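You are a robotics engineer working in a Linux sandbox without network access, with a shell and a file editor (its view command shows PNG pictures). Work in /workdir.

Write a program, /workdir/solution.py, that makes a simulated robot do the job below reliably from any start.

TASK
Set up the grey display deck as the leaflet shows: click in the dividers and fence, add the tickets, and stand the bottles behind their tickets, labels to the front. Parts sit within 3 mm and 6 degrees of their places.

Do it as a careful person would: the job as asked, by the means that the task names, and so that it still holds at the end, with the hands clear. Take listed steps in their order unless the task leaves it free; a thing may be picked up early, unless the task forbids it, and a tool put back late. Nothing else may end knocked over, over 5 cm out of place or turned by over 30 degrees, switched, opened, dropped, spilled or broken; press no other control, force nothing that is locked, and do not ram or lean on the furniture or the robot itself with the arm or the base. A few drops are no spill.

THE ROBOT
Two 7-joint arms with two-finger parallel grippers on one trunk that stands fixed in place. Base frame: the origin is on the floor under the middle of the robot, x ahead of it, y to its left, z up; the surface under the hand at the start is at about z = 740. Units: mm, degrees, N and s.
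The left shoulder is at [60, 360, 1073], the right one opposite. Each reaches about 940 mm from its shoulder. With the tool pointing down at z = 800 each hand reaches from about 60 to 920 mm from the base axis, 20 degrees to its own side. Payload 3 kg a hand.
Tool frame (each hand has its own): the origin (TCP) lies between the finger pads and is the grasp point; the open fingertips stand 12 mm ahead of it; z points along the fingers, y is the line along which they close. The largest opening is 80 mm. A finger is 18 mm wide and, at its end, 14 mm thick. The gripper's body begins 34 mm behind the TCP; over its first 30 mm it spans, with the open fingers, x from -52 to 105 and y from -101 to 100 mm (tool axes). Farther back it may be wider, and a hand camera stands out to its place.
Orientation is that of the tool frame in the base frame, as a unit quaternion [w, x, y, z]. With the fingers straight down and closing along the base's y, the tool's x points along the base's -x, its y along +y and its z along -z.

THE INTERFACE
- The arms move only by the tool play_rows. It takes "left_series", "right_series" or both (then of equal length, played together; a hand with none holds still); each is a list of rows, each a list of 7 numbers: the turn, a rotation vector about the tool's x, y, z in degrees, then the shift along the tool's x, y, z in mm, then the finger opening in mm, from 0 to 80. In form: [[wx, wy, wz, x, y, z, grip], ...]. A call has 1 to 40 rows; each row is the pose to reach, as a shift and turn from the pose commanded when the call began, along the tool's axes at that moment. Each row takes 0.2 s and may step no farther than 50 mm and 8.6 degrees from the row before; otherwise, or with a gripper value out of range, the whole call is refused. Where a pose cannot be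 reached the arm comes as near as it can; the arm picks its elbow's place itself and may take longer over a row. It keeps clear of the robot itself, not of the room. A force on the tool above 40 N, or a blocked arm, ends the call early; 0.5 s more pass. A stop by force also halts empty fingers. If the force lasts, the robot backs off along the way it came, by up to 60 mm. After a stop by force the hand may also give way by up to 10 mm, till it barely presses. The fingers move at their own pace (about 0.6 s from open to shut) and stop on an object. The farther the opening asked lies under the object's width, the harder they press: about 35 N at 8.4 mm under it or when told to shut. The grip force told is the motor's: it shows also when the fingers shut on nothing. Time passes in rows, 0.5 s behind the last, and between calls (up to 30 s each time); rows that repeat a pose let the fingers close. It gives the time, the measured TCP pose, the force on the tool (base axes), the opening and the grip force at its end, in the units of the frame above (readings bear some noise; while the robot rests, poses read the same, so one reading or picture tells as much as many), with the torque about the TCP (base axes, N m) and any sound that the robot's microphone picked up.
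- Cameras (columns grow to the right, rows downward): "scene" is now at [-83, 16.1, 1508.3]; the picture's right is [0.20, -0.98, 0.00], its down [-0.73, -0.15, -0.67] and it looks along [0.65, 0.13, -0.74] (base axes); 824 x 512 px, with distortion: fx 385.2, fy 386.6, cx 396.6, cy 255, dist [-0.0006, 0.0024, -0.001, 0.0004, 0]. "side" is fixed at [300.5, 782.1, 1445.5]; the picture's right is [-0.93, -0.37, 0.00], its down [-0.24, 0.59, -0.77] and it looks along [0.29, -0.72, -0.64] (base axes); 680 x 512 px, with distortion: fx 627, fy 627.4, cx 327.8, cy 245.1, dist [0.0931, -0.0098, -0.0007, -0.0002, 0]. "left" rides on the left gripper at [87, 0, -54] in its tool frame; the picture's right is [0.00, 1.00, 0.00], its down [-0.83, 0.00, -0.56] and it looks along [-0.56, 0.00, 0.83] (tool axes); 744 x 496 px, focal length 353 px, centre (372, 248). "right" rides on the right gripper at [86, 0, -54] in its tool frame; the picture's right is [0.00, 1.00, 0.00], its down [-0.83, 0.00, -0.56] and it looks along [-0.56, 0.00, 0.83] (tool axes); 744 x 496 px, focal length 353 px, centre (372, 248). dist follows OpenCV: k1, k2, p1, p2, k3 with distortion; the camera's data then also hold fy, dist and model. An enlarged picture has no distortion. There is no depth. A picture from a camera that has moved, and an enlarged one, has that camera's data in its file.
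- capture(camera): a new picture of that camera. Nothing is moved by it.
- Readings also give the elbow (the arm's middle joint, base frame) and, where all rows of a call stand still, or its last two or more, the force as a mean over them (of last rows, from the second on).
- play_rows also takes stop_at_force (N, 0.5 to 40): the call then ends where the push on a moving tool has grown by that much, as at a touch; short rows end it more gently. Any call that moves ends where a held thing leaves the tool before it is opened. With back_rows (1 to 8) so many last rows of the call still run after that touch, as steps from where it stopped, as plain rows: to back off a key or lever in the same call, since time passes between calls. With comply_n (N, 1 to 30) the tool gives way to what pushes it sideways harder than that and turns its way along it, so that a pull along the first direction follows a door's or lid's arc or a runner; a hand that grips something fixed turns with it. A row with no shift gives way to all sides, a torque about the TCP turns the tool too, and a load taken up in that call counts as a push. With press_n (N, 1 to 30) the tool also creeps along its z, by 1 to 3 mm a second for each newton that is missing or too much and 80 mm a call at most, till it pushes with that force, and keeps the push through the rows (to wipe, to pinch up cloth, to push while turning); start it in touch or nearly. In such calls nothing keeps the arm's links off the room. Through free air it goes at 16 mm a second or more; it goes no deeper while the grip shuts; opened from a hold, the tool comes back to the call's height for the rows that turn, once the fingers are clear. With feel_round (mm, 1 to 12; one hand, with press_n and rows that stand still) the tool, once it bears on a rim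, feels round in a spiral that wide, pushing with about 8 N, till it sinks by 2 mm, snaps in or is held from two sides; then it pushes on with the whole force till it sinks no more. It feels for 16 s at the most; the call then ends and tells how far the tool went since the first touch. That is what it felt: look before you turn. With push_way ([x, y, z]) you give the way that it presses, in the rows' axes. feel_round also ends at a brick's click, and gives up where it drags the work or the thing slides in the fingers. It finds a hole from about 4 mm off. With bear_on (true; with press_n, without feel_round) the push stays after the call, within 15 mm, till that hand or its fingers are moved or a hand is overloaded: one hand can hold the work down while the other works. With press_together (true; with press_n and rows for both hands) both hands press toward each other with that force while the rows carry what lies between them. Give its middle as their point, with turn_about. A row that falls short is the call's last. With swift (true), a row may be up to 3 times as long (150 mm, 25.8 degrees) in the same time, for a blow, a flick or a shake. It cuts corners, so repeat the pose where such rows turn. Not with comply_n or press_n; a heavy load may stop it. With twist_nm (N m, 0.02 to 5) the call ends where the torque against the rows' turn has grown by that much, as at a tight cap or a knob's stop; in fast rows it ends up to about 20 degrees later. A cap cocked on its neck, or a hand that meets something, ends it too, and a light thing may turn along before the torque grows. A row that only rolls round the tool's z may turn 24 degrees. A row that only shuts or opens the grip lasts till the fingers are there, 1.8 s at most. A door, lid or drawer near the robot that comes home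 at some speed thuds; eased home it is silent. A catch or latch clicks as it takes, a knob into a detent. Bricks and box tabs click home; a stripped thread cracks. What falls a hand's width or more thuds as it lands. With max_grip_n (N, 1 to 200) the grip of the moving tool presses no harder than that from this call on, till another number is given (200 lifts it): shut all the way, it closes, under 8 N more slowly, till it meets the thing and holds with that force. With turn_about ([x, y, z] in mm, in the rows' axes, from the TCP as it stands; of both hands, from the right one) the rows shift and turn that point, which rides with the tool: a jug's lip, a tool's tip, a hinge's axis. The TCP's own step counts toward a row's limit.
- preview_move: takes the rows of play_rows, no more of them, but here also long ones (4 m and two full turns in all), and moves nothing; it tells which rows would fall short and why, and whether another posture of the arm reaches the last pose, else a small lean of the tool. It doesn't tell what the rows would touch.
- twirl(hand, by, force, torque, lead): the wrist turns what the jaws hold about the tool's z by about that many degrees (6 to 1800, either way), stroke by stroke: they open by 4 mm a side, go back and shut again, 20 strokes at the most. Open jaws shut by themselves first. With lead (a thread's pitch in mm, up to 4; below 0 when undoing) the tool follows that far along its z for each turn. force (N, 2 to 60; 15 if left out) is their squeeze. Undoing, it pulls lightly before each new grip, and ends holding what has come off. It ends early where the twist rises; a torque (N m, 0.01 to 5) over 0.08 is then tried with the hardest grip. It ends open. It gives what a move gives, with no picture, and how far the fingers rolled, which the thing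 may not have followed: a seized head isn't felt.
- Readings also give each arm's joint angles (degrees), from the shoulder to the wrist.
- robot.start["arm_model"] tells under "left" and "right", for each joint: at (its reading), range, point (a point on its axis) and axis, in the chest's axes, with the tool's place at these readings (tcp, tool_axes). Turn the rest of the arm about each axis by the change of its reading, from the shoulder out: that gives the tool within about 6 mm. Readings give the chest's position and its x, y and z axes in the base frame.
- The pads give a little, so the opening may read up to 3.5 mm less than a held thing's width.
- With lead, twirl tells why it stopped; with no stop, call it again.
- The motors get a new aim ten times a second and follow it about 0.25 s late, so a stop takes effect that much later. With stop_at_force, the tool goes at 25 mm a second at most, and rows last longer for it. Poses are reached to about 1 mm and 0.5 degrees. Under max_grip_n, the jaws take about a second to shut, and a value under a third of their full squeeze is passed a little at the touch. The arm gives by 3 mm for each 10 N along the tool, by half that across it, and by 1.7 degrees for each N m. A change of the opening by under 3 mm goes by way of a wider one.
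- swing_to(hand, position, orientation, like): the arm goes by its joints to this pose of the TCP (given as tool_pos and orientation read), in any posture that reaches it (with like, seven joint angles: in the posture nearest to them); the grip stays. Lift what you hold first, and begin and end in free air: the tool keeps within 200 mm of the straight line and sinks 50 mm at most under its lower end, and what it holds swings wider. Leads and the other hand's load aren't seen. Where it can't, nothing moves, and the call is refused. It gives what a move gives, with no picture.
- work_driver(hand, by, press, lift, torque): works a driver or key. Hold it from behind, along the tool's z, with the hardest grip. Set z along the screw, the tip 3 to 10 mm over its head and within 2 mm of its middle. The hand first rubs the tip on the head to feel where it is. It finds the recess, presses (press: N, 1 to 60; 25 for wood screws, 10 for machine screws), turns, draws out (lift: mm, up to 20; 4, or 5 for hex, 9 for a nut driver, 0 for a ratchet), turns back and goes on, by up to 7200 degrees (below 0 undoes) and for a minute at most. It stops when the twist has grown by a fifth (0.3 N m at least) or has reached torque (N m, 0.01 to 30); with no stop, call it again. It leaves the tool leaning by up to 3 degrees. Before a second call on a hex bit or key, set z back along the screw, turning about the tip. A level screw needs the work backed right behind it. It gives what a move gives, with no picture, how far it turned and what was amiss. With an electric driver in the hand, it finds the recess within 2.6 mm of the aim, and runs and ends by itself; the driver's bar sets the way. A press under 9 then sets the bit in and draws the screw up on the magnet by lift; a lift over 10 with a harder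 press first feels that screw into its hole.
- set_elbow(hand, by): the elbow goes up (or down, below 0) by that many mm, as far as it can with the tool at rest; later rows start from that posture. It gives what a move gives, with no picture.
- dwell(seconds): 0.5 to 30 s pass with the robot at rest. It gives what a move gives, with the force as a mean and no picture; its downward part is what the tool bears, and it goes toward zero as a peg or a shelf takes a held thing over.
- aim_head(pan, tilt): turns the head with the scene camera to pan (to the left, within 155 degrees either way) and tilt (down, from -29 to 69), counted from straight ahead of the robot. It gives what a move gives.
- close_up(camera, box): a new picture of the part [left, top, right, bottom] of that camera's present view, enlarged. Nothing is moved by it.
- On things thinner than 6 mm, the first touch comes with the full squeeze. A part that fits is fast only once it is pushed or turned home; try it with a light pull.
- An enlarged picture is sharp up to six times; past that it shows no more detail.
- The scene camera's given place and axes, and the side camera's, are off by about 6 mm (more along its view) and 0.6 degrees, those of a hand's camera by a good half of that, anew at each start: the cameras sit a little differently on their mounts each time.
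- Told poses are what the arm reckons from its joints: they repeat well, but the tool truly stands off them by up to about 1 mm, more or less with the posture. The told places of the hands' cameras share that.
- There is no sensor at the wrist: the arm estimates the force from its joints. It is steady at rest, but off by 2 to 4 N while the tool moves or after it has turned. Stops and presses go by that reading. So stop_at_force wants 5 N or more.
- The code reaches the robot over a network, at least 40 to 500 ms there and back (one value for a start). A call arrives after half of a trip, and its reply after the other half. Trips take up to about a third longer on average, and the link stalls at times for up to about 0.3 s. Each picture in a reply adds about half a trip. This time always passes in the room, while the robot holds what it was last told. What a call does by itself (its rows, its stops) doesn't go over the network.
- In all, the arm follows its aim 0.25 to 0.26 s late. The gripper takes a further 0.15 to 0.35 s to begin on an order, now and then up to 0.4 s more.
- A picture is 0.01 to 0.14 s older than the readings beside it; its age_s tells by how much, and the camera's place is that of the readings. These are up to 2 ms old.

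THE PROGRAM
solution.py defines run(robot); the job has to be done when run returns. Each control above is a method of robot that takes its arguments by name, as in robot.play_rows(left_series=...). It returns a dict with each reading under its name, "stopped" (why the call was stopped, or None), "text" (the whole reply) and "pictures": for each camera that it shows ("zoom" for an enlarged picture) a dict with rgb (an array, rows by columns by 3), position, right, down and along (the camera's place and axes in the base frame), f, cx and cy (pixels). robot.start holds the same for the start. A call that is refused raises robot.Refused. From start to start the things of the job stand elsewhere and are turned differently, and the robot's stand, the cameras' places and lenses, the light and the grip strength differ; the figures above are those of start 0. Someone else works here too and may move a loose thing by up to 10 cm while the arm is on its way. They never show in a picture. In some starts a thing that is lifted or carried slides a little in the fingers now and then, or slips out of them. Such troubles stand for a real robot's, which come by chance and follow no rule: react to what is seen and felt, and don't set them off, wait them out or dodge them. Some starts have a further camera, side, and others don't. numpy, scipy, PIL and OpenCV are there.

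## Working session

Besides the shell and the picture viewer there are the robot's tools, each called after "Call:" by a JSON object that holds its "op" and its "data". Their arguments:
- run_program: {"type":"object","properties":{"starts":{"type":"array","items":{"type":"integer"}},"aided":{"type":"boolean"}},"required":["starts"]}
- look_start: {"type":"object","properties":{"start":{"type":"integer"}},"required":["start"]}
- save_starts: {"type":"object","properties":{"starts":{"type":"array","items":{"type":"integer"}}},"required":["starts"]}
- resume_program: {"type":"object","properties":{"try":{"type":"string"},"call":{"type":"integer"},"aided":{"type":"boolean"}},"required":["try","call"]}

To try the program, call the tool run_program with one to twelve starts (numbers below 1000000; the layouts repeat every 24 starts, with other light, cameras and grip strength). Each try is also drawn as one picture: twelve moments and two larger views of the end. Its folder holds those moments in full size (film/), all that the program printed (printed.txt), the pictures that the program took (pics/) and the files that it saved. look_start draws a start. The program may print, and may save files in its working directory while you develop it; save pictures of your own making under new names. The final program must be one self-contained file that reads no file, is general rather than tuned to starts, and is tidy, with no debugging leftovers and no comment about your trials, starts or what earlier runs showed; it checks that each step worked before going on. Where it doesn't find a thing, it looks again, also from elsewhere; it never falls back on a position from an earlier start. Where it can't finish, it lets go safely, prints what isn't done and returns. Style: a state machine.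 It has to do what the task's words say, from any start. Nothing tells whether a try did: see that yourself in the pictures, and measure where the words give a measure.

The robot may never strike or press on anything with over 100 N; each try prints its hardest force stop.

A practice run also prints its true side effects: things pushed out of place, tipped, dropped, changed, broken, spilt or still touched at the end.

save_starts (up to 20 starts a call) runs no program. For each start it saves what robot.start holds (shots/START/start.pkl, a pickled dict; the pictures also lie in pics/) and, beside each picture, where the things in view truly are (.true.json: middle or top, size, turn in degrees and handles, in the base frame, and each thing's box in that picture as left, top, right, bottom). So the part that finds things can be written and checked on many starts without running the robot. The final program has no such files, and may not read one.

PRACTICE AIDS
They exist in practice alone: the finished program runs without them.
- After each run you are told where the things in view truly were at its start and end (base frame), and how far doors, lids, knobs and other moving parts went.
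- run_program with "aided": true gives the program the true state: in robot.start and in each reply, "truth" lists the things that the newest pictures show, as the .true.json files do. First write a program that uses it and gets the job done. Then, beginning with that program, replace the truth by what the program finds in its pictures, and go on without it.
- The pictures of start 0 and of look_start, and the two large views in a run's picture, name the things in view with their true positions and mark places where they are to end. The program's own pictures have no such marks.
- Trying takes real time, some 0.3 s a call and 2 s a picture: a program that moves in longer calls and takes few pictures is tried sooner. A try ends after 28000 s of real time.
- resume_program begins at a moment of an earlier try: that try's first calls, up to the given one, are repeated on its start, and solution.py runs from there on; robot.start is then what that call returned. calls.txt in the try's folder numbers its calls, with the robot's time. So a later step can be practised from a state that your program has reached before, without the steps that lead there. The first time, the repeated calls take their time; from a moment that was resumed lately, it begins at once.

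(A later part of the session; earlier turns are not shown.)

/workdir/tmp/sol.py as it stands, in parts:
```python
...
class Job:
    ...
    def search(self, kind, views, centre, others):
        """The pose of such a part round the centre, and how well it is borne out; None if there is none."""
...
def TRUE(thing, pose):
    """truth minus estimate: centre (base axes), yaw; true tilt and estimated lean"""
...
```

Call:
{"op": "run_program", "data": {"starts": [200,206,207,208,209,210,211,212,213,214,215,216], "aided": true}}

```text
start 200: the program ran to its end; ended at 106 s after 45 calls; force stops 0; side effects: none; picture: runs/031_start200/film.png
truly, at the start (base frame, mm): pine price ticket middle [592.0, 86.0, 759.0], turned -67.0 degrees; small pine disinfectant bottle middle [668.0, 234.0, 762.0], turned -86.0 degrees; small pine disinfectant bottle middle [656.0, 413.0, 763.0], turned -105.0 degrees; whitener price ticket middle [583.0, -68.0, 759.0], turned -74.0 degrees; small fabric whitener bottle middle [676.0, 314.0, 762.0], turned -91.0 degrees; small fabric whitener bottle middle [490.0, -64.0, 762.0], turned 148.0 degrees; rose price ticket middle [617.0, 157.0, 759.0], turned 125.0 degrees; small rose floor cleaner bottle middle [807.0, 385.0, 763.0], turned 170.0 degrees; small rose floor cleaner bottle middle [801.0, 226.0, 811.0], turned 49.0 degrees; lane divider middle [696.0, -109.0, 769.0], turned -111.0 degrees; lane divider middle [778.0, -161.0, 769.0], turned -88.0 degrees; front fence middle [763.0, -224.0, 756.0], turned 9.0 degrees; thumb nut middle [730.0, 493.0, 747.0], turned 90.0 degrees; offer peg middle [610.0, 558.0, 752.0], turned 90.0 degrees; offer peg middle [670.0, 558.0, 752.0], turned 90.0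 degrees
truly, at the end (base frame, mm): pine price ticket middle [592.0, 86.0, 759.0], turned -67.0 degrees; small pine disinfectant bottle middle [668.0, 234.0, 762.0], turned -86.0 degrees; small pine disinfectant bottle middle [656.0, 413.0, 763.0], turned -105.0 degrees; whitener price ticket middle [583.0, -68.0, 759.0], turned -74.0 degrees; small fabric whitener bottle middle [676.0, 314.0, 762.0], turned -91.0 degrees; small fabric whitener bottle middle [490.0, -64.0, 762.0], turned 148.0 degrees; rose price ticket middle [617.0, 157.0, 759.0], turned 125.0 degrees; small rose floor cleaner bottle middle [807.0, 385.0, 763.0], turned 170.0 degrees; small rose floor cleaner bottle middle [801.0, 226.0, 811.0], turned 49.0 degrees; lane divider middle [696.0, -109.0, 769.0], turned -111.0 degrees; lane divider middle [778.0, -161.0, 769.0], turned -88.0 degrees; front fence middle [763.0, -224.0, 756.0], turned 9.0 degrees; offer peg middle [610.0, 558.0, 752.0], turned 90.0 degrees; drink mix name block middle [610.0, 645.0, 756.0], turned -85.0 degrees

start 206: the program ran to its end; ended at 105 s after 45 calls; force stops 0; side effects: none; picture: runs/031_start206/film.png
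truly, at the start (base frame, mm): pine price ticket middle [591.0, 59.0, 759.0], turned 35.0 degrees; small pine disinfectant bottle middle [727.0, 231.0, 762.0], turned -88.0 degrees; small pine disinfectant bottle middle [739.0, 422.0, 763.0], turned -84.0 degrees; whitener price ticket middle [631.0, 110.0, 759.0], turned -164.0 degrees; small fabric whitener bottle middle [639.0, 331.0, 762.0], turned -92.0 degrees; small fabric whitener bottle middle [611.0, -176.0, 762.0], turned -171.0 degrees; rose price ticket middle [636.0, 152.0, 759.0], turned -172.0 degrees; small rose floor cleaner bottle middle [885.0, 386.0, 763.0], turned 172.0 degrees; small rose floor cleaner bottle middle [851.0, 248.0, 811.0], turned 41.0 degrees; lane divider middle [805.0, -115.0, 769.0], turned -85.0 degrees; lane divider middle [805.0, -184.0, 769.0], turned -106.0 degrees; front fence middle [853.0, -264.0, 756.0], turned -22.0 degrees
truly, at the end (base frame, mm): pine price ticket middle [591.0, 59.0, 759.0], turned 35.0 degrees; small pine disinfectant bottle middle [727.0, 231.0, 762.0], turned -88.0 degrees; small pine disinfectant bottle middle [739.0, 422.0, 763.0], turned -84.0 degrees; whitener price ticket middle [631.0, 110.0, 759.0], turned -164.0 degrees; small fabric whitener bottle middle [639.0, 331.0, 762.0], turned -92.0 degrees; small fabric whitener bottle middle [611.0, -176.0, 762.0], turned -171.0 degrees; rose price ticket middle [636.0, 152.0, 759.0], turned -172.0 degrees; small rose floor cleaner bottle middle [885.0, 386.0, 763.0], turned 172.0 degrees; small rose floor cleaner bottle middle [851.0, 248.0, 811.0], turned 41.0 degrees; lane divider middle [805.0, -115.0, 769.0], turned -85.0 degrees; lane divider middle [805.0, -184.0, 769.0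], turned -106.0 degrees; front fence middle [853.0, -264.0, 756.0], turned -22.0 degrees

start 207: the program ran to its end; ended at 112 s after 44 calls; force stops 0; side effects: none; picture: runs/031_start207/film.png
truly, at the start (base frame, mm): pine price ticket middle [554.0, 48.0, 759.0], turned -71.0 degrees; small pine disinfectant bottle middle [614.0, 240.0, 762.0], turned -94.0 degrees; small pine disinfectant bottle middle [548.0, 412.0, 763.0], turned -107.0 degrees; whitener price ticket middle [559.0, -102.0, 759.0], turned -101.0 degrees; small fabric whitener bottle middle [626.0, 314.0, 762.0], turned -91.0 degrees; small fabric whitener bottle middle [461.0, -56.0, 762.0], turned 149.0 degrees; rose price ticket middle [516.0, 90.0, 759.0], turned -89.0 degrees; small rose floor cleaner bottle middle [805.0, 369.0, 763.0], turned -174.0 degrees; small rose floor cleaner bottle middle [755.0, 235.0, 811.0], turned 40.0 degrees; lane divider middle [691.0, -123.0, 769.0], turned -111.0 degrees; lane divider middle [722.0, -188.0, 769.0], turned -95.0 degrees; front fence middle [763.0, -253.0, 756.0], turned -19.0 degrees; shelf display leaflet middle [913.0, 58.0, 873.0], turned -92.0 degrees; thumb nut middle [680.0, 493.0, 747.0], turned 90.0 degrees
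truly, at the end (base frame, mm): pine price ticket middle [554.0, 48.0, 759.0], turned -71.0 degrees; small pine disinfectant bottle middle [614.0, 240.0, 762.0], turned -94.0 degrees; small pine disinfectant bottle middle [548.0, 412.0, 763.0], turned -107.0 degrees; whitener price ticket middle [559.0, -102.0, 759.0], turned -101.0 degrees; small fabric whitener bottle middle [626.0, 314.0, 762.0], turned -91.0 degrees; small fabric whitener bottle middle [461.0, -56.0, 762.0], turned 149.0 degrees; rose price ticket middle [516.0, 90.0, 759.0], turned -89.0 degrees; small rose floor cleaner bottle middle [805.0, 369.0, 763.0], turned -174.0 degrees; small rose floor cleaner bottle middle [755.0, 235.0, 811.0], turned 40.0 degrees; lane divider middle [691.0, -123.0, 769.0], turned -111.0 degrees; lane divider middle [722.0, -188.0, 769.0], turned -95.0 degrees; front fence middle [763.0, -253.0, 756.0], turned -19.0 degrees; offer peg middle [560.0, 558.0, 752.0], turned 90.0 degrees; drink mix name block middle [560.0, 645.0, 756.0], turned -85.0 degrees; offer peg middle [620.0, 558.0, 752.0], turned 90.0 degrees

start 208: the program ran to its end; ended at 102 s after 44 calls; force stops 0; side effects: none; picture: runs/031_start208/film.png
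truly, at the start (base frame, mm): pine price ticket middle [519.0, 59.0, 759.0], turned 6.0 degrees; small pine disinfectant bottle middle [602.0, 233.0, 762.0], turned -97.0 degrees; small pine disinfectant bottle middle [602.0, 417.0, 763.0], turned -91.0 degrees; whitener price ticket middle [557.0, 5.0, 759.0], turned -106.0 degrees; small fabric whitener bottle middle [626.0, 327.0, 762.0], turned -93.0 degrees; small fabric whitener bottle middle [453.0, -67.0, 762.0], turned 157.0 degrees; rose price ticket middle [525.0, 148.0, 759.0], turned -106.0 degrees; small rose floor cleaner bottle middle [865.0, 360.0, 763.0], turned -164.0 degrees; small rose floor cleaner bottle middle [751.0, 244.0, 811.0], turned 55.0 degrees; lane divider middle [605.0, -109.0, 769.0], turned -113.0 degrees; lane divider middle [717.0, -202.0, 769.0], turned -85.0 degrees; front fence middle [654.0, -252.0, 756.0], turned 7.0 degrees; thumb nut middle [680.0, 493.0, 747.0], turned 90.0 degrees; offer peg middle [560.0, 558.0, 752.0], turned 90.0 degrees; offer peg middle [620.0, 558.0, 752.0], turned 90.0 degrees; thumb nut middle [710.0, 555.0, 747.0], turned 90.0 degrees
truly, at the end (base frame, mm): pine price ticket middle [519.0, 59.0, 759.0], turned 6.0 degrees; small pine disinfectant bottle middle [602.0, 233.0, 762.0], turned -97.0 degrees; small pine disinfectant bottle middle [602.0, 417.0, 763.0], turned -91.0 degrees; whitener price ticket middle [557.0, 5.0, 759.0], turned -106.0 degrees; small fabric whitener bottle middle [626.0, 327.0, 762.0], turned -93.0 degrees; small fabric whitener bottle middle [453.0, -67.0, 762.0], turned 157.0 degrees; rose price ticket middle [525.0, 148.0, 759.0], turned -106.0 degrees; small rose floor cleaner bottle middle [865.0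, 360.0, 763.0], turned -164.0 degrees; small rose floor cleaner bottle middle [751.0, 244.0, 811.0], turned 55.0 degrees; lane divider middle [605.0, -109.0, 769.0], turned -113.0 degrees; lane divider middle [717.0, -202.0, 769.0], turned -85.0 degrees; front fence middle [654.0, -252.0, 756.0], turned 7.0 degrees; offer peg middle [560.0, 558.0, 752.0], turned 90.0 degrees; drink mix name block middle [560.0, 645.0, 756.0], turned -85.0 degrees; offer peg middle [620.0, 558.0, 752.0], turned 90.0 degrees

start 209: the program ran to its end; ended at 101 s after 43 calls; force stops 0; side effects: none; picture: runs/031_start209/film.png
truly, at the start (base frame, mm): pine price ticket middle [529.0, 88.0, 759.0], turned -103.0 degrees; small pine disinfectant bottle middle [587.0, 281.0, 762.0], turned -91.0 degrees; small pine disinfectant bottle middle [525.0, 448.0, 763.0], turned -92.0 degrees; whitener price ticket middle [481.0, 142.0, 759.0], turned -59.0 degrees; small fabric whitener bottle middle [625.0, 364.0, 762.0], turned -91.0 degrees; small fabric whitener bottle middle [457.0, -29.0, 762.0], turned -178.0 degrees; rose price ticket middle [530.0, 182.0, 759.0], turned -112.0 degrees; small rose floor cleaner bottle middle [768.0, 426.0, 763.0], turned 175.0 degrees; small rose floor cleaner bottle middle [730.0, 282.0, 811.0], turned -68.0 degrees; lane divider middle [634.0, -39.0, 769.0], turned -89.0 degrees; lane divider middle [594.0, -156.0, 769.0], turned -90.0 degrees; front fence middle [784.0, -169.0, 756.0], turned -3.0 degrees; shelf display leaflet middle [892.0, 106.0, 873.0], turned -88.0 degrees; offer peg middle [560.0, 608.0, 752.0], turned 90.0 degrees; thumb nut middle [680.0, 543.0, 747.0], turned 90.0 degrees
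truly, at the end (base frame, mm): pine price ticket middle [529.0, 88.0, 759.0], turned -103.0 degrees; small pine disinfectant bottle middle [587.0, 281.0, 762.0], turned -91.0 degrees; small pine disinfectant bottle middle [525.0, 448.0, 763.0], turned -92.0 degrees; whitener price ticket middle [481.0, 142.0, 759.0], turned -59.0 degrees; small fabric whitener bottle middle [625.0, 364.0, 762.0], turned -91.0 degrees; small fabric whitener bottle middle [457.0, -29.0, 762.0], turned -178.0 degrees; rose price ticket middle [530.0, 182.0, 759.0], turned -112.0 degrees; small rose floor cleaner bottle middle [768.0, 426.0, 763.0], turned 175.0 degrees; small rose floor cleaner bottle middle [730.0, 282.0, 811.0], turned -68.0 degrees; lane divider middle [634.0, -39.0, 769.0], turned -89.0 degrees; lane divider middle [594.0, -156.0, 769.0], turned -90.0 degrees; front fence middle [784.0, -169.0, 756.0], turned -3.0 degrees; offer peg middle [560.0, 608.0, 752.0], turned 90.0 degrees; drink mix name block middle [560.0, 695.0, 756.0], turned -85.0 degrees; offer peg middle [620.0, 608.0, 752.0], turned 90.0 degrees

start 210: the program ran to its end; ended at 111 s after 44 calls; force stops 0; side effects: none; picture: runs/031_start210/film.png
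truly, at the start (base frame, mm): pine price ticket middle [560.0, 28.0, 759.0], turned -175.0 degrees; small pine disinfectant bottle middle [620.0, 231.0, 762.0], turned -90.0 degrees; small pine disinfectant bottle middle [646.0, 422.0, 763.0], turned -82.0 degrees; whitener price ticket middle [490.0, 29.0, 759.0], turned -83.0 degrees; small fabric whitener bottle middle [617.0, 319.0, 762.0], turned -88.0 degrees; small fabric whitener bottle middle [537.0, -202.0, 762.0], turned 154.0 degrees; rose price ticket middle [518.0, 141.0, 759.0], turned -106.0 degrees; small rose floor cleaner bottle middle [820.0, 366.0, 763.0], turned -172.0 degrees; small rose floor cleaner bottle middle [755.0, 235.0, 811.0], turned 40.0 degrees; lane divider middle [691.0, -137.0, 769.0], turned -91.0 degrees; lane divider middle [675.0, -196.0, 769.0], turned -85.0 degrees; front fence middle [770.0, -244.0, 756.0], turned 5.0 degrees; thumb nut middle [680.0, 493.0, 747.0], turned 90.0 degrees; offer peg middle [620.0, 558.0, 752.0], turned 90.0 degrees; offer peg middle [560.0, 558.0, 752.0], turned 90.0 degrees; thumb nut middle [710.0, 555.0, 747.0], turned 90.0 degrees
truly, at the end (base frame, mm): pine price ticket middle [560.0, 28.0, 759.0], turned -175.0 degrees; small pine disinfectant bottle middle [620.0, 231.0, 762.0], turned -90.0 degrees; small pine disinfectant bottle middle [646.0, 422.0, 763.0], turned -82.0 degrees; whitener price ticket middle [490.0, 29.0, 759.0], turned -83.0 degrees; small fabric whitener bottle middle [617.0, 319.0, 762.0], turned -88.0 degrees; small fabric whitener bottle middle [537.0, -202.0, 762.0], turned 154.0 degrees; rose price ticket middle [518.0, 141.0, 759.0], turned -106.0 degrees; small rose floor cleaner bottle middle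 [820.0, 366.0, 763.0], turned -172.0 degrees; small rose floor cleaner bottle middle [755.0, 235.0, 811.0], turned 40.0 degrees; lane divider middle [691.0, -137.0, 769.0], turned -91.0 degrees; lane divider middle [675.0, -196.0, 769.0], turned -85.0 degrees; front fence middle [770.0, -244.0, 756.0], turned 5.0 degrees; offer peg middle [560.0, 558.0, 752.0], turned 90.0 degrees; drink mix name block middle [560.0, 645.0, 756.0], turned -85.0 degrees; offer peg middle [620.0, 558.0, 752.0], turned 90.0 degrees

start 211: the program ran to its end; ended at 112 s after 43 calls; force stops 0; side effects: none; picture: runs/031_start211/film.png
truly, at the start (base frame, mm): pine price ticket middle [523.0, 128.0, 759.0], turned -46.0 degrees; small pine disinfectant bottle middle [631.0, 343.0, 762.0], turned -89.0 degrees; small pine disinfectant bottle middle [644.0, 517.0, 763.0], turned -83.0 degrees; whitener price ticket middle [512.0, 46.0, 759.0], turned -123.0 degrees; small fabric whitener bottle middle [556.0, 415.0, 762.0], turned -91.0 degrees; small fabric whitener bottle middle [518.0, -94.0, 762.0], turned 177.0 degrees; rose price ticket middle [515.0, 312.0, 759.0], turned 59.0 degrees; small rose floor cleaner bottle middle [787.0, 466.0, 763.0], turned -180.0 degrees; small rose floor cleaner bottle middle [755.0, 335.0, 811.0], turned 40.0 degrees; lane divider middle [664.0, -37.0, 769.0], turned -90.0 degrees; lane divider middle [758.0, -98.0, 769.0], turned -102.0 degrees; front fence middle [701.0, -172.0, 756.0], turned -10.0 degrees; thumb nut middle [680.0, 593.0, 747.0], turned 90.0 degrees; offer peg middle [560.0, 658.0, 752.0], turned 90.0 degrees
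truly, at the end (base frame, mm): pine price ticket middle [523.0, 128.0, 759.0], turned -46.0 degrees; small pine disinfectant bottle middle [631.0, 343.0, 762.0], turned -89.0 degrees; small pine disinfectant bottle middle [644.0, 517.0, 763.0], turned -83.0 degrees; whitener price ticket middle [512.0, 46.0, 759.0], turned -123.0 degrees; small fabric whitener bottle middle [556.0, 415.0, 762.0], turned -91.0 degrees; small fabric whitener bottle middle [518.0, -94.0, 762.0], turned 177.0 degrees; rose price ticket middle [515.0, 312.0, 759.0], turned 59.0 degrees; small rose floor cleaner bottle middle [787.0, 466.0, 763.0], turned -180.0 degrees; small rose floor cleaner bottle middle [755.0, 335.0, 811.0], turned 40.0 degrees; lane divider middle [664.0, -37.0, 769.0], turned -90.0 degrees; lane divider middle [758.0, -98.0, 769.0], turned -102.0 degrees; front fence middle [701.0, -172.0, 756.0], turned -10.0 degrees; offer peg middle [560.0, 658.0, 752.0], turned 90.0 degrees; offer peg middle [620.0, 658.0, 752.0], turned 90.0 degrees

start 212: the program ran to its end; ended at 101 s after 43 calls; force stops 0; side effects: none; picture: runs/031_start212/film.png
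truly, at the start (base frame, mm): pine price ticket middle [507.0, 148.0, 759.0], turned -104.0 degrees; small pine disinfectant bottle middle [634.0, 281.0, 762.0], turned -91.0 degrees; small pine disinfectant bottle middle [565.0, 455.0, 763.0], turned -82.0 degrees; whitener price ticket middle [499.0, 81.0, 759.0], turned 8.0 degrees; small fabric whitener bottle middle [625.0, 364.0, 762.0], turned -91.0 degrees; small fabric whitener bottle middle [531.0, -101.0, 762.0], turned -178.0 degrees; rose price ticket middle [508.0, 226.0, 759.0], turned 3.0 degrees; small rose floor cleaner bottle middle [850.0, 425.0, 763.0], turned 168.0 degrees; small rose floor cleaner bottle middle [756.0, 304.0, 811.0], turned 34.0 degrees; lane divider middle [670.0, -64.0, 769.0], turned -110.0 degrees; lane divider middle [709.0, -128.0, 769.0], turned -76.0 degrees; front fence middle [716.0, -225.0, 756.0], turned 11.0 degrees; offer peg middle [560.0, 608.0, 752.0], turned 90.0 degrees; thumb nut middle [680.0, 543.0, 747.0], turned 90.0 degrees; offer peg middle [620.0, 608.0, 752.0], turned 90.0 degrees
truly, at the end (base frame, mm): pine price ticket middle [507.0, 148.0, 759.0], turned -104.0 degrees; small pine disinfectant bottle middle [634.0, 281.0, 762.0], turned -91.0 degrees; small pine disinfectant bottle middle [565.0, 455.0, 763.0], turned -82.0 degrees; whitener price ticket middle [499.0, 81.0, 759.0], turned 8.0 degrees; small fabric whitener bottle middle [625.0, 364.0, 762.0], turned -91.0 degrees; small fabric whitener bottle middle [531.0, -101.0, 762.0], turned -178.0 degrees; rose price ticket middle [508.0, 226.0, 759.0], turned 3.0 degrees; small rose floor cleaner bottle middle [850.0, 425.0, 763.0], turned 168.0 degrees; small rose floor cleaner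 bottle middle [756.0, 304.0, 811.0], turned 34.0 degrees; lane divider middle [670.0, -64.0, 769.0], turned -110.0 degrees; lane divider middle [709.0, -128.0, 769.0], turned -76.0 degrees; front fence middle [716.0, -225.0, 756.0], turned 11.0 degrees; offer peg middle [560.0, 608.0, 752.0], turned 90.0 degrees; drink mix name block middle [560.0, 695.0, 756.0], turned -85.0 degrees; offer peg middle [620.0, 608.0, 752.0], turned 90.0 degrees

start 213: the program ran to its end; ended at 103 s after 43 calls; force stops 0; side effects: none; picture: runs/031_start213/film.png
truly, at the start (base frame, mm): pine price ticket middle [557.0, 115.0, 759.0], turned -36.0 degrees; small pine disinfectant bottle middle [613.0, 264.0, 762.0], turned -87.0 degrees; small pine disinfectant bottle middle [624.0, 471.0, 763.0], turned -91.0 degrees; whitener price ticket middle [509.0, 41.0, 759.0], turned 127.0 degrees; small fabric whitener bottle middle [632.0, 358.0, 762.0], turned -97.0 degrees; small fabric whitener bottle middle [494.0, -129.0, 762.0], turned 171.0 degrees; rose price ticket middle [516.0, 191.0, 759.0], turned -92.0 degrees; small rose floor cleaner bottle middle [870.0, 410.0, 763.0], turned -179.0 degrees; small rose floor cleaner bottle middle [750.0, 269.0, 811.0], turned 50.0 degrees; lane divider middle [634.0, -84.0, 769.0], turned -86.0 degrees; lane divider middle [719.0, -124.0, 769.0], turned -84.0 degrees; front fence middle [681.0, -223.0, 756.0], turned 31.0 degrees; shelf display leaflet middle [906.0, 93.0, 873.0], turned -91.0 degrees; offer peg middle [560.0, 608.0, 752.0], turned 90.0 degrees; thumb nut middle [680.0, 543.0, 747.0], turned 90.0 degrees; offer peg middle [620.0, 608.0, 752.0], turned 90.0 degrees
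truly, at the end (base frame, mm): pine price ticket middle [557.0, 115.0, 759.0], turned -36.0 degrees; small pine disinfectant bottle middle [613.0, 264.0, 762.0], turned -87.0 degrees; small pine disinfectant bottle middle [624.0, 471.0, 763.0], turned -91.0 degrees; whitener price ticket middle [509.0, 41.0, 759.0], turned 127.0 degrees; small fabric whitener bottle middle [632.0, 358.0, 762.0], turned -97.0 degrees; small fabric whitener bottle middle [494.0, -129.0, 762.0], turned 171.0 degrees; rose price ticket middle [516.0, 191.0, 759.0], turned -92.0 degrees; small rose floor cleaner bottle middle [870.0, 410.0, 763.0], turned -179.0 degrees; small rose floor cleaner bottle middle [750.0, 269.0, 811.0], turned 50.0 degrees; lane divider middle [634.0, -84.0, 769.0], turned -86.0 degrees; lane divider middle [719.0, -124.0, 769.0], turned -84.0 degrees; front fence middle [681.0, -223.0, 756.0], turned 31.0 degrees; offer peg middle [560.0, 608.0, 752.0], turned 90.0 degrees; drink mix name block middle [560.0, 695.0, 756.0], turned -85.0 degrees; offer peg middle [620.0, 608.0, 752.0], turned 90.0 degrees

start 214: the program ran to its end; ended at 116 s after 43 calls; force stops 0; side effects: none; picture: runs/031_start214/film.png
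truly, at the start (base frame, mm): pine price ticket middle [516.0, 57.0, 759.0], turned -81.0 degrees; small pine disinfectant bottle middle [573.0, 177.0, 762.0], turned -81.0 degrees; small pine disinfectant bottle middle [613.0, 363.0, 763.0], turned -73.0 degrees; whitener price ticket middle [550.0, -129.0, 759.0], turned -107.0 degrees; small fabric whitener bottle middle [626.0, 264.0, 762.0], turned -91.0 degrees; small fabric whitener bottle middle [474.0, -150.0, 762.0], turned 179.0 degrees; rose price ticket middle [551.0, 82.0, 759.0], turned -91.0 degrees; small rose floor cleaner bottle middle [783.0, 312.0, 763.0], turned 177.0 degrees; small rose floor cleaner bottle middle [755.0, 185.0, 811.0], turned 40.0 degrees; lane divider middle [641.0, -166.0, 769.0], turned -108.0 degrees; lane divider middle [675.0, -222.0, 769.0], turned -93.0 degrees; front fence middle [792.0, -308.0, 756.0], turned -33.0 degrees; thumb nut middle [680.0, 443.0, 747.0], turned 90.0 degrees
truly, at the end (base frame, mm): pine price ticket middle [516.0, 57.0, 759.0], turned -81.0 degrees; small pine disinfectant bottle middle [573.0, 177.0, 762.0], turned -81.0 degrees; small pine disinfectant bottle middle [613.0, 363.0, 763.0], turned -73.0 degrees; whitener price ticket middle [550.0, -129.0, 759.0], turned -107.0 degrees; small fabric whitener bottle middle [626.0, 264.0, 762.0], turned -91.0 degrees; small fabric whitener bottle middle [474.0, -150.0, 762.0], turned 179.0 degrees; rose price ticket middle [551.0, 82.0, 759.0], turned -91.0 degrees; small rose floor cleaner bottle middle [783.0, 312.0, 763.0], turned 177.0 degrees; small rose floor cleaner bottle middle [755.0, 185.0, 811.0], turned 40.0 degrees; lane divider middle [641.0, -166.0, 769.0], turned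 -108.0 degrees; lane divider middle [675.0, -222.0, 769.0], turned -93.0 degrees; front fence middle [792.0, -308.0, 756.0], turned -33.0 degrees; offer peg middle [560.0, 508.0, 752.0], turned 90.0 degrees; drink mix name block middle [560.0, 595.0, 756.0], turned -85.0 degrees; offer peg middle [620.0, 508.0, 752.0], turned 90.0 degrees; pine name block middle [632.0, 595.0, 756.0], turned -88.0 degrees

start 215: the program ran to its end; ended at 105 s after 44 calls; force stops 0; side effects: none; picture: runs/031_start215/film.png
truly, at the start (base frame, mm): pine price ticket middle [509.0, 34.0, 759.0], turned -113.0 degrees; small pine disinfectant bottle middle [526.0, 219.0, 762.0], turned -89.0 degrees; small pine disinfectant bottle middle [540.0, 419.0, 763.0], turned -75.0 degrees; whitener price ticket middle [538.0, -61.0, 759.0], turned -91.0 degrees; small fabric whitener bottle middle [614.0, 312.0, 762.0], turned -96.0 degrees; small fabric whitener bottle middle [517.0, -178.0, 762.0], turned 178.0 degrees; rose price ticket middle [519.0, 104.0, 759.0], turned -108.0 degrees; small rose floor cleaner bottle middle [746.0, 362.0, 763.0], turned 169.0 degrees; small rose floor cleaner bottle middle [746.0, 234.0, 811.0], turned 40.0 degrees; lane divider middle [638.0, -108.0, 769.0], turned -72.0 degrees; lane divider middle [619.0, -192.0, 769.0], turned -56.0 degrees; front fence middle [736.0, -262.0, 756.0], turned -5.0 degrees; thumb nut middle [680.0, 493.0, 747.0], turned 90.0 degrees; shelf display leaflet middle [913.0, 63.0, 873.0], turned -88.0 degrees; offer peg middle [620.0, 558.0, 752.0], turned 90.0 degrees; offer peg middle [560.0, 558.0, 752.0], turned 90.0 degrees
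truly, at the end (base frame, mm): pine price ticket middle [509.0, 34.0, 759.0], turned -113.0 degrees; small pine disinfectant bottle middle [526.0, 219.0, 762.0], turned -89.0 degrees; small pine disinfectant bottle middle [540.0, 419.0, 763.0], turned -75.0 degrees; whitener price ticket middle [538.0, -61.0, 759.0], turned -91.0 degrees; small fabric whitener bottle middle [614.0, 312.0, 762.0], turned -96.0 degrees; small fabric whitener bottle middle [517.0, -178.0, 762.0], turned 178.0 degrees; rose price ticket middle [519.0, 104.0, 759.0], turned -108.0 degrees; small rose floor cleaner bottle middle [746.0, 362.0, 763.0], turned 169.0 degrees; small rose floor cleaner bottle middle [746.0, 234.0, 811.0], turned 40.0 degrees; lane divider middle [638.0, -108.0, 769.0], turned -72.0 degrees; lane divider middle [619.0, -192.0, 769.0], turned -56.0 degrees; front fence middle [736.0, -262.0, 756.0], turned -5.0 degrees; offer peg middle [560.0, 558.0, 752.0], turned 90.0 degrees; drink mix name block middle [560.0, 645.0, 756.0], turned -85.0 degrees; offer peg middle [620.0, 558.0, 752.0], turned 90.0 degrees

start 216: the program ran to its end; ended at 100 s after 42 calls; force stops 0; side effects: none; picture: runs/031_start216/film.png
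truly, at the start (base frame, mm): pine price ticket middle [504.0, 95.0, 759.0], turned -77.0 degrees; small pine disinfectant bottle middle [597.0, 241.0, 762.0], turned -91.0 degrees; small pine disinfectant bottle middle [623.0, 402.0, 763.0], turned -92.0 degrees; whitener price ticket middle [520.0, -68.0, 759.0], turned 35.0 degrees; small fabric whitener bottle middle [626.0, 313.0, 762.0], turned -91.0 degrees; small fabric whitener bottle middle [438.0, -46.0, 762.0], turned -173.0 degrees; rose price ticket middle [564.0, 151.0, 759.0], turned -97.0 degrees; small rose floor cleaner bottle middle [795.0, 378.0, 763.0], turned -175.0 degrees; small rose floor cleaner bottle middle [755.0, 235.0, 811.0], turned 40.0 degrees; lane divider middle [719.0, -121.0, 769.0], turned -105.0 degrees; lane divider middle [705.0, -177.0, 769.0], turned -78.0 degrees; front fence middle [588.0, -245.0, 756.0], turned -9.0 degrees; thumb nut middle [680.0, 493.0, 747.0], turned 90.0 degrees; offer peg middle [560.0, 558.0, 752.0], turned 90.0 degrees
truly, at the end (base frame, mm): pine price ticket middle [504.0, 95.0, 759.0], turned -77.0 degrees; small pine disinfectant bottle middle [597.0, 241.0, 762.0], turned -91.0 degrees; small pine disinfectant bottle middle [623.0, 402.0, 763.0], turned -92.0 degrees; whitener price ticket middle [520.0, -68.0, 759.0], turned 35.0 degrees; small fabric whitener bottle middle [626.0, 313.0, 762.0], turned -91.0 degrees; small fabric whitener bottle middle [438.0, -46.0, 762.0], turned -173.0 degrees; rose price ticket middle [564.0, 151.0, 759.0], turned -97.0 degrees; small rose floor cleaner bottle middle [795.0, 378.0, 763.0], turned -175.0 degrees; small rose floor cleaner bottle middle [755.0, 235.0, 811.0], turned 40.0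 degrees; lane divider middle [719.0, -121.0, 769.0], turned -105.0 degrees; lane divider middle [705.0, -177.0, 769.0], turned -78.0 degrees; front fence middle [588.0, -245.0, 756.0], turned -9.0 degrees; offer peg middle [560.0, 558.0, 752.0], turned 90.0 degrees; drink mix name block middle [560.0, 645.0, 756.0], turned -85.0 degrees; offer peg middle [620.0, 558.0, 752.0], turned 90.0 degrees
```

```bash
cd /workdir && cat > tmp/sweep_sum.py <<'E'
import glob,re,sys,numpy as np
for r in sorted(glob.glob(f'/workdir/runs/{sys.argv[1]}_*')):
    L=open(r+'/log.txt').read().split('\n'); odd=[]; worst=0; low=[]
    for l in L:
        m=re.search(r'SURVEY (.*) TRUE d\[(.*)\] yaw (\S+) tilt (\S+)/(\S+)',l)
        if m:
            d=np.linalg.norm(np.array(m[2].split(),float)); worst=max(worst,d)
            if d>3.5 or (float(m[5])<45 and abs(float(m[3]))>8): odd.append(f'{m[1]} {d:.1f} yaw {m[3]}')
        elif 'MISSING' in l and '[]' not in l: odd.append(l)
        elif re.match(r'\d+ \d+s [a-z_]+: ',l): odd.append(l)
        m=re.search(r'guess (.*) (\d\.\d+) (\d\.\d+)',l)
        if m: low.append((round(float(m[2])*float(m[3]),2),m[1],m[2],m[3]))
    g=lambda k:[l.split(k)[1].strip() for l in L if k in l][-1]
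    lanes=re.findall(r'\d+\.\d+',g('lanes'))
    print(r[-3:],'find',g('find_deck')[:4],'anchor',g('anchor')[:4],'lanes %.2f'%(float(lanes[0])-float(lanes[1])),'worst %.1f'%worst,len(low),min(low),odd)
E
python3 tmp/sweep_sum.py 031
```

```text
200 find 0.63 anchor 0.98 lanes 2.57 worst 2.4 13 (0.18, 'pine bottle', '0.73', '0.24') []
206 find 0.62 anchor 0.97 lanes 2.78 worst 3.1 12 (0.44, 'divider', '0.65', '0.68') []
207 find 0.65 anchor 1.0 lanes 2.53 worst 2.5 12 (0.49, 'pine ticket', '0.65', '0.75') []
208 find 0.68 anchor 0.97 lanes 2.94 worst 3.0 12 (0.43, 'fence', '0.60', '0.72') []
209 find 0.63 anchor 0.97 lanes 2.06 worst 2.6 12 (0.4, 'divider', '0.49', '0.82') []
210 find 0.65 anchor 1.0 lanes 3.02 worst 1.8 12 (0.48, 'divider', '0.68', '0.70') []
211 find 0.70 anchor 0.98 lanes 2.45 worst 1.9 12 (0.46, 'divider', '0.64', '0.72') []
212 find 0.69 anchor 0.99 lanes 2.91 worst 2.5 12 (0.38, 'divider', '0.54', '0.71') []
213 find 0.67 anchor 0.99 lanes 2.80 worst 3.2 12 (0.38, 'rose bottle', '0.86', '0.44') []
214 find 0.63 anchor 0.97 lanes 2.45 worst 2.1 12 (0.4, 'divider', '0.51', '0.79') []
215 find 0.60 anchor 0.99 lanes 2.02 worst 2.2 12 (0.35, 'divider', '0.62', '0.56') []
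216 find 0.57 anchor 0.99 lanes 2.67 worst 3.0 12 (0.46, 'divider', '0.62', '0.74') []
```

```bash
cd /workdir && mkdir -p bak/10 && cp src/*.py bak/10/
```

```text
(no output)
```

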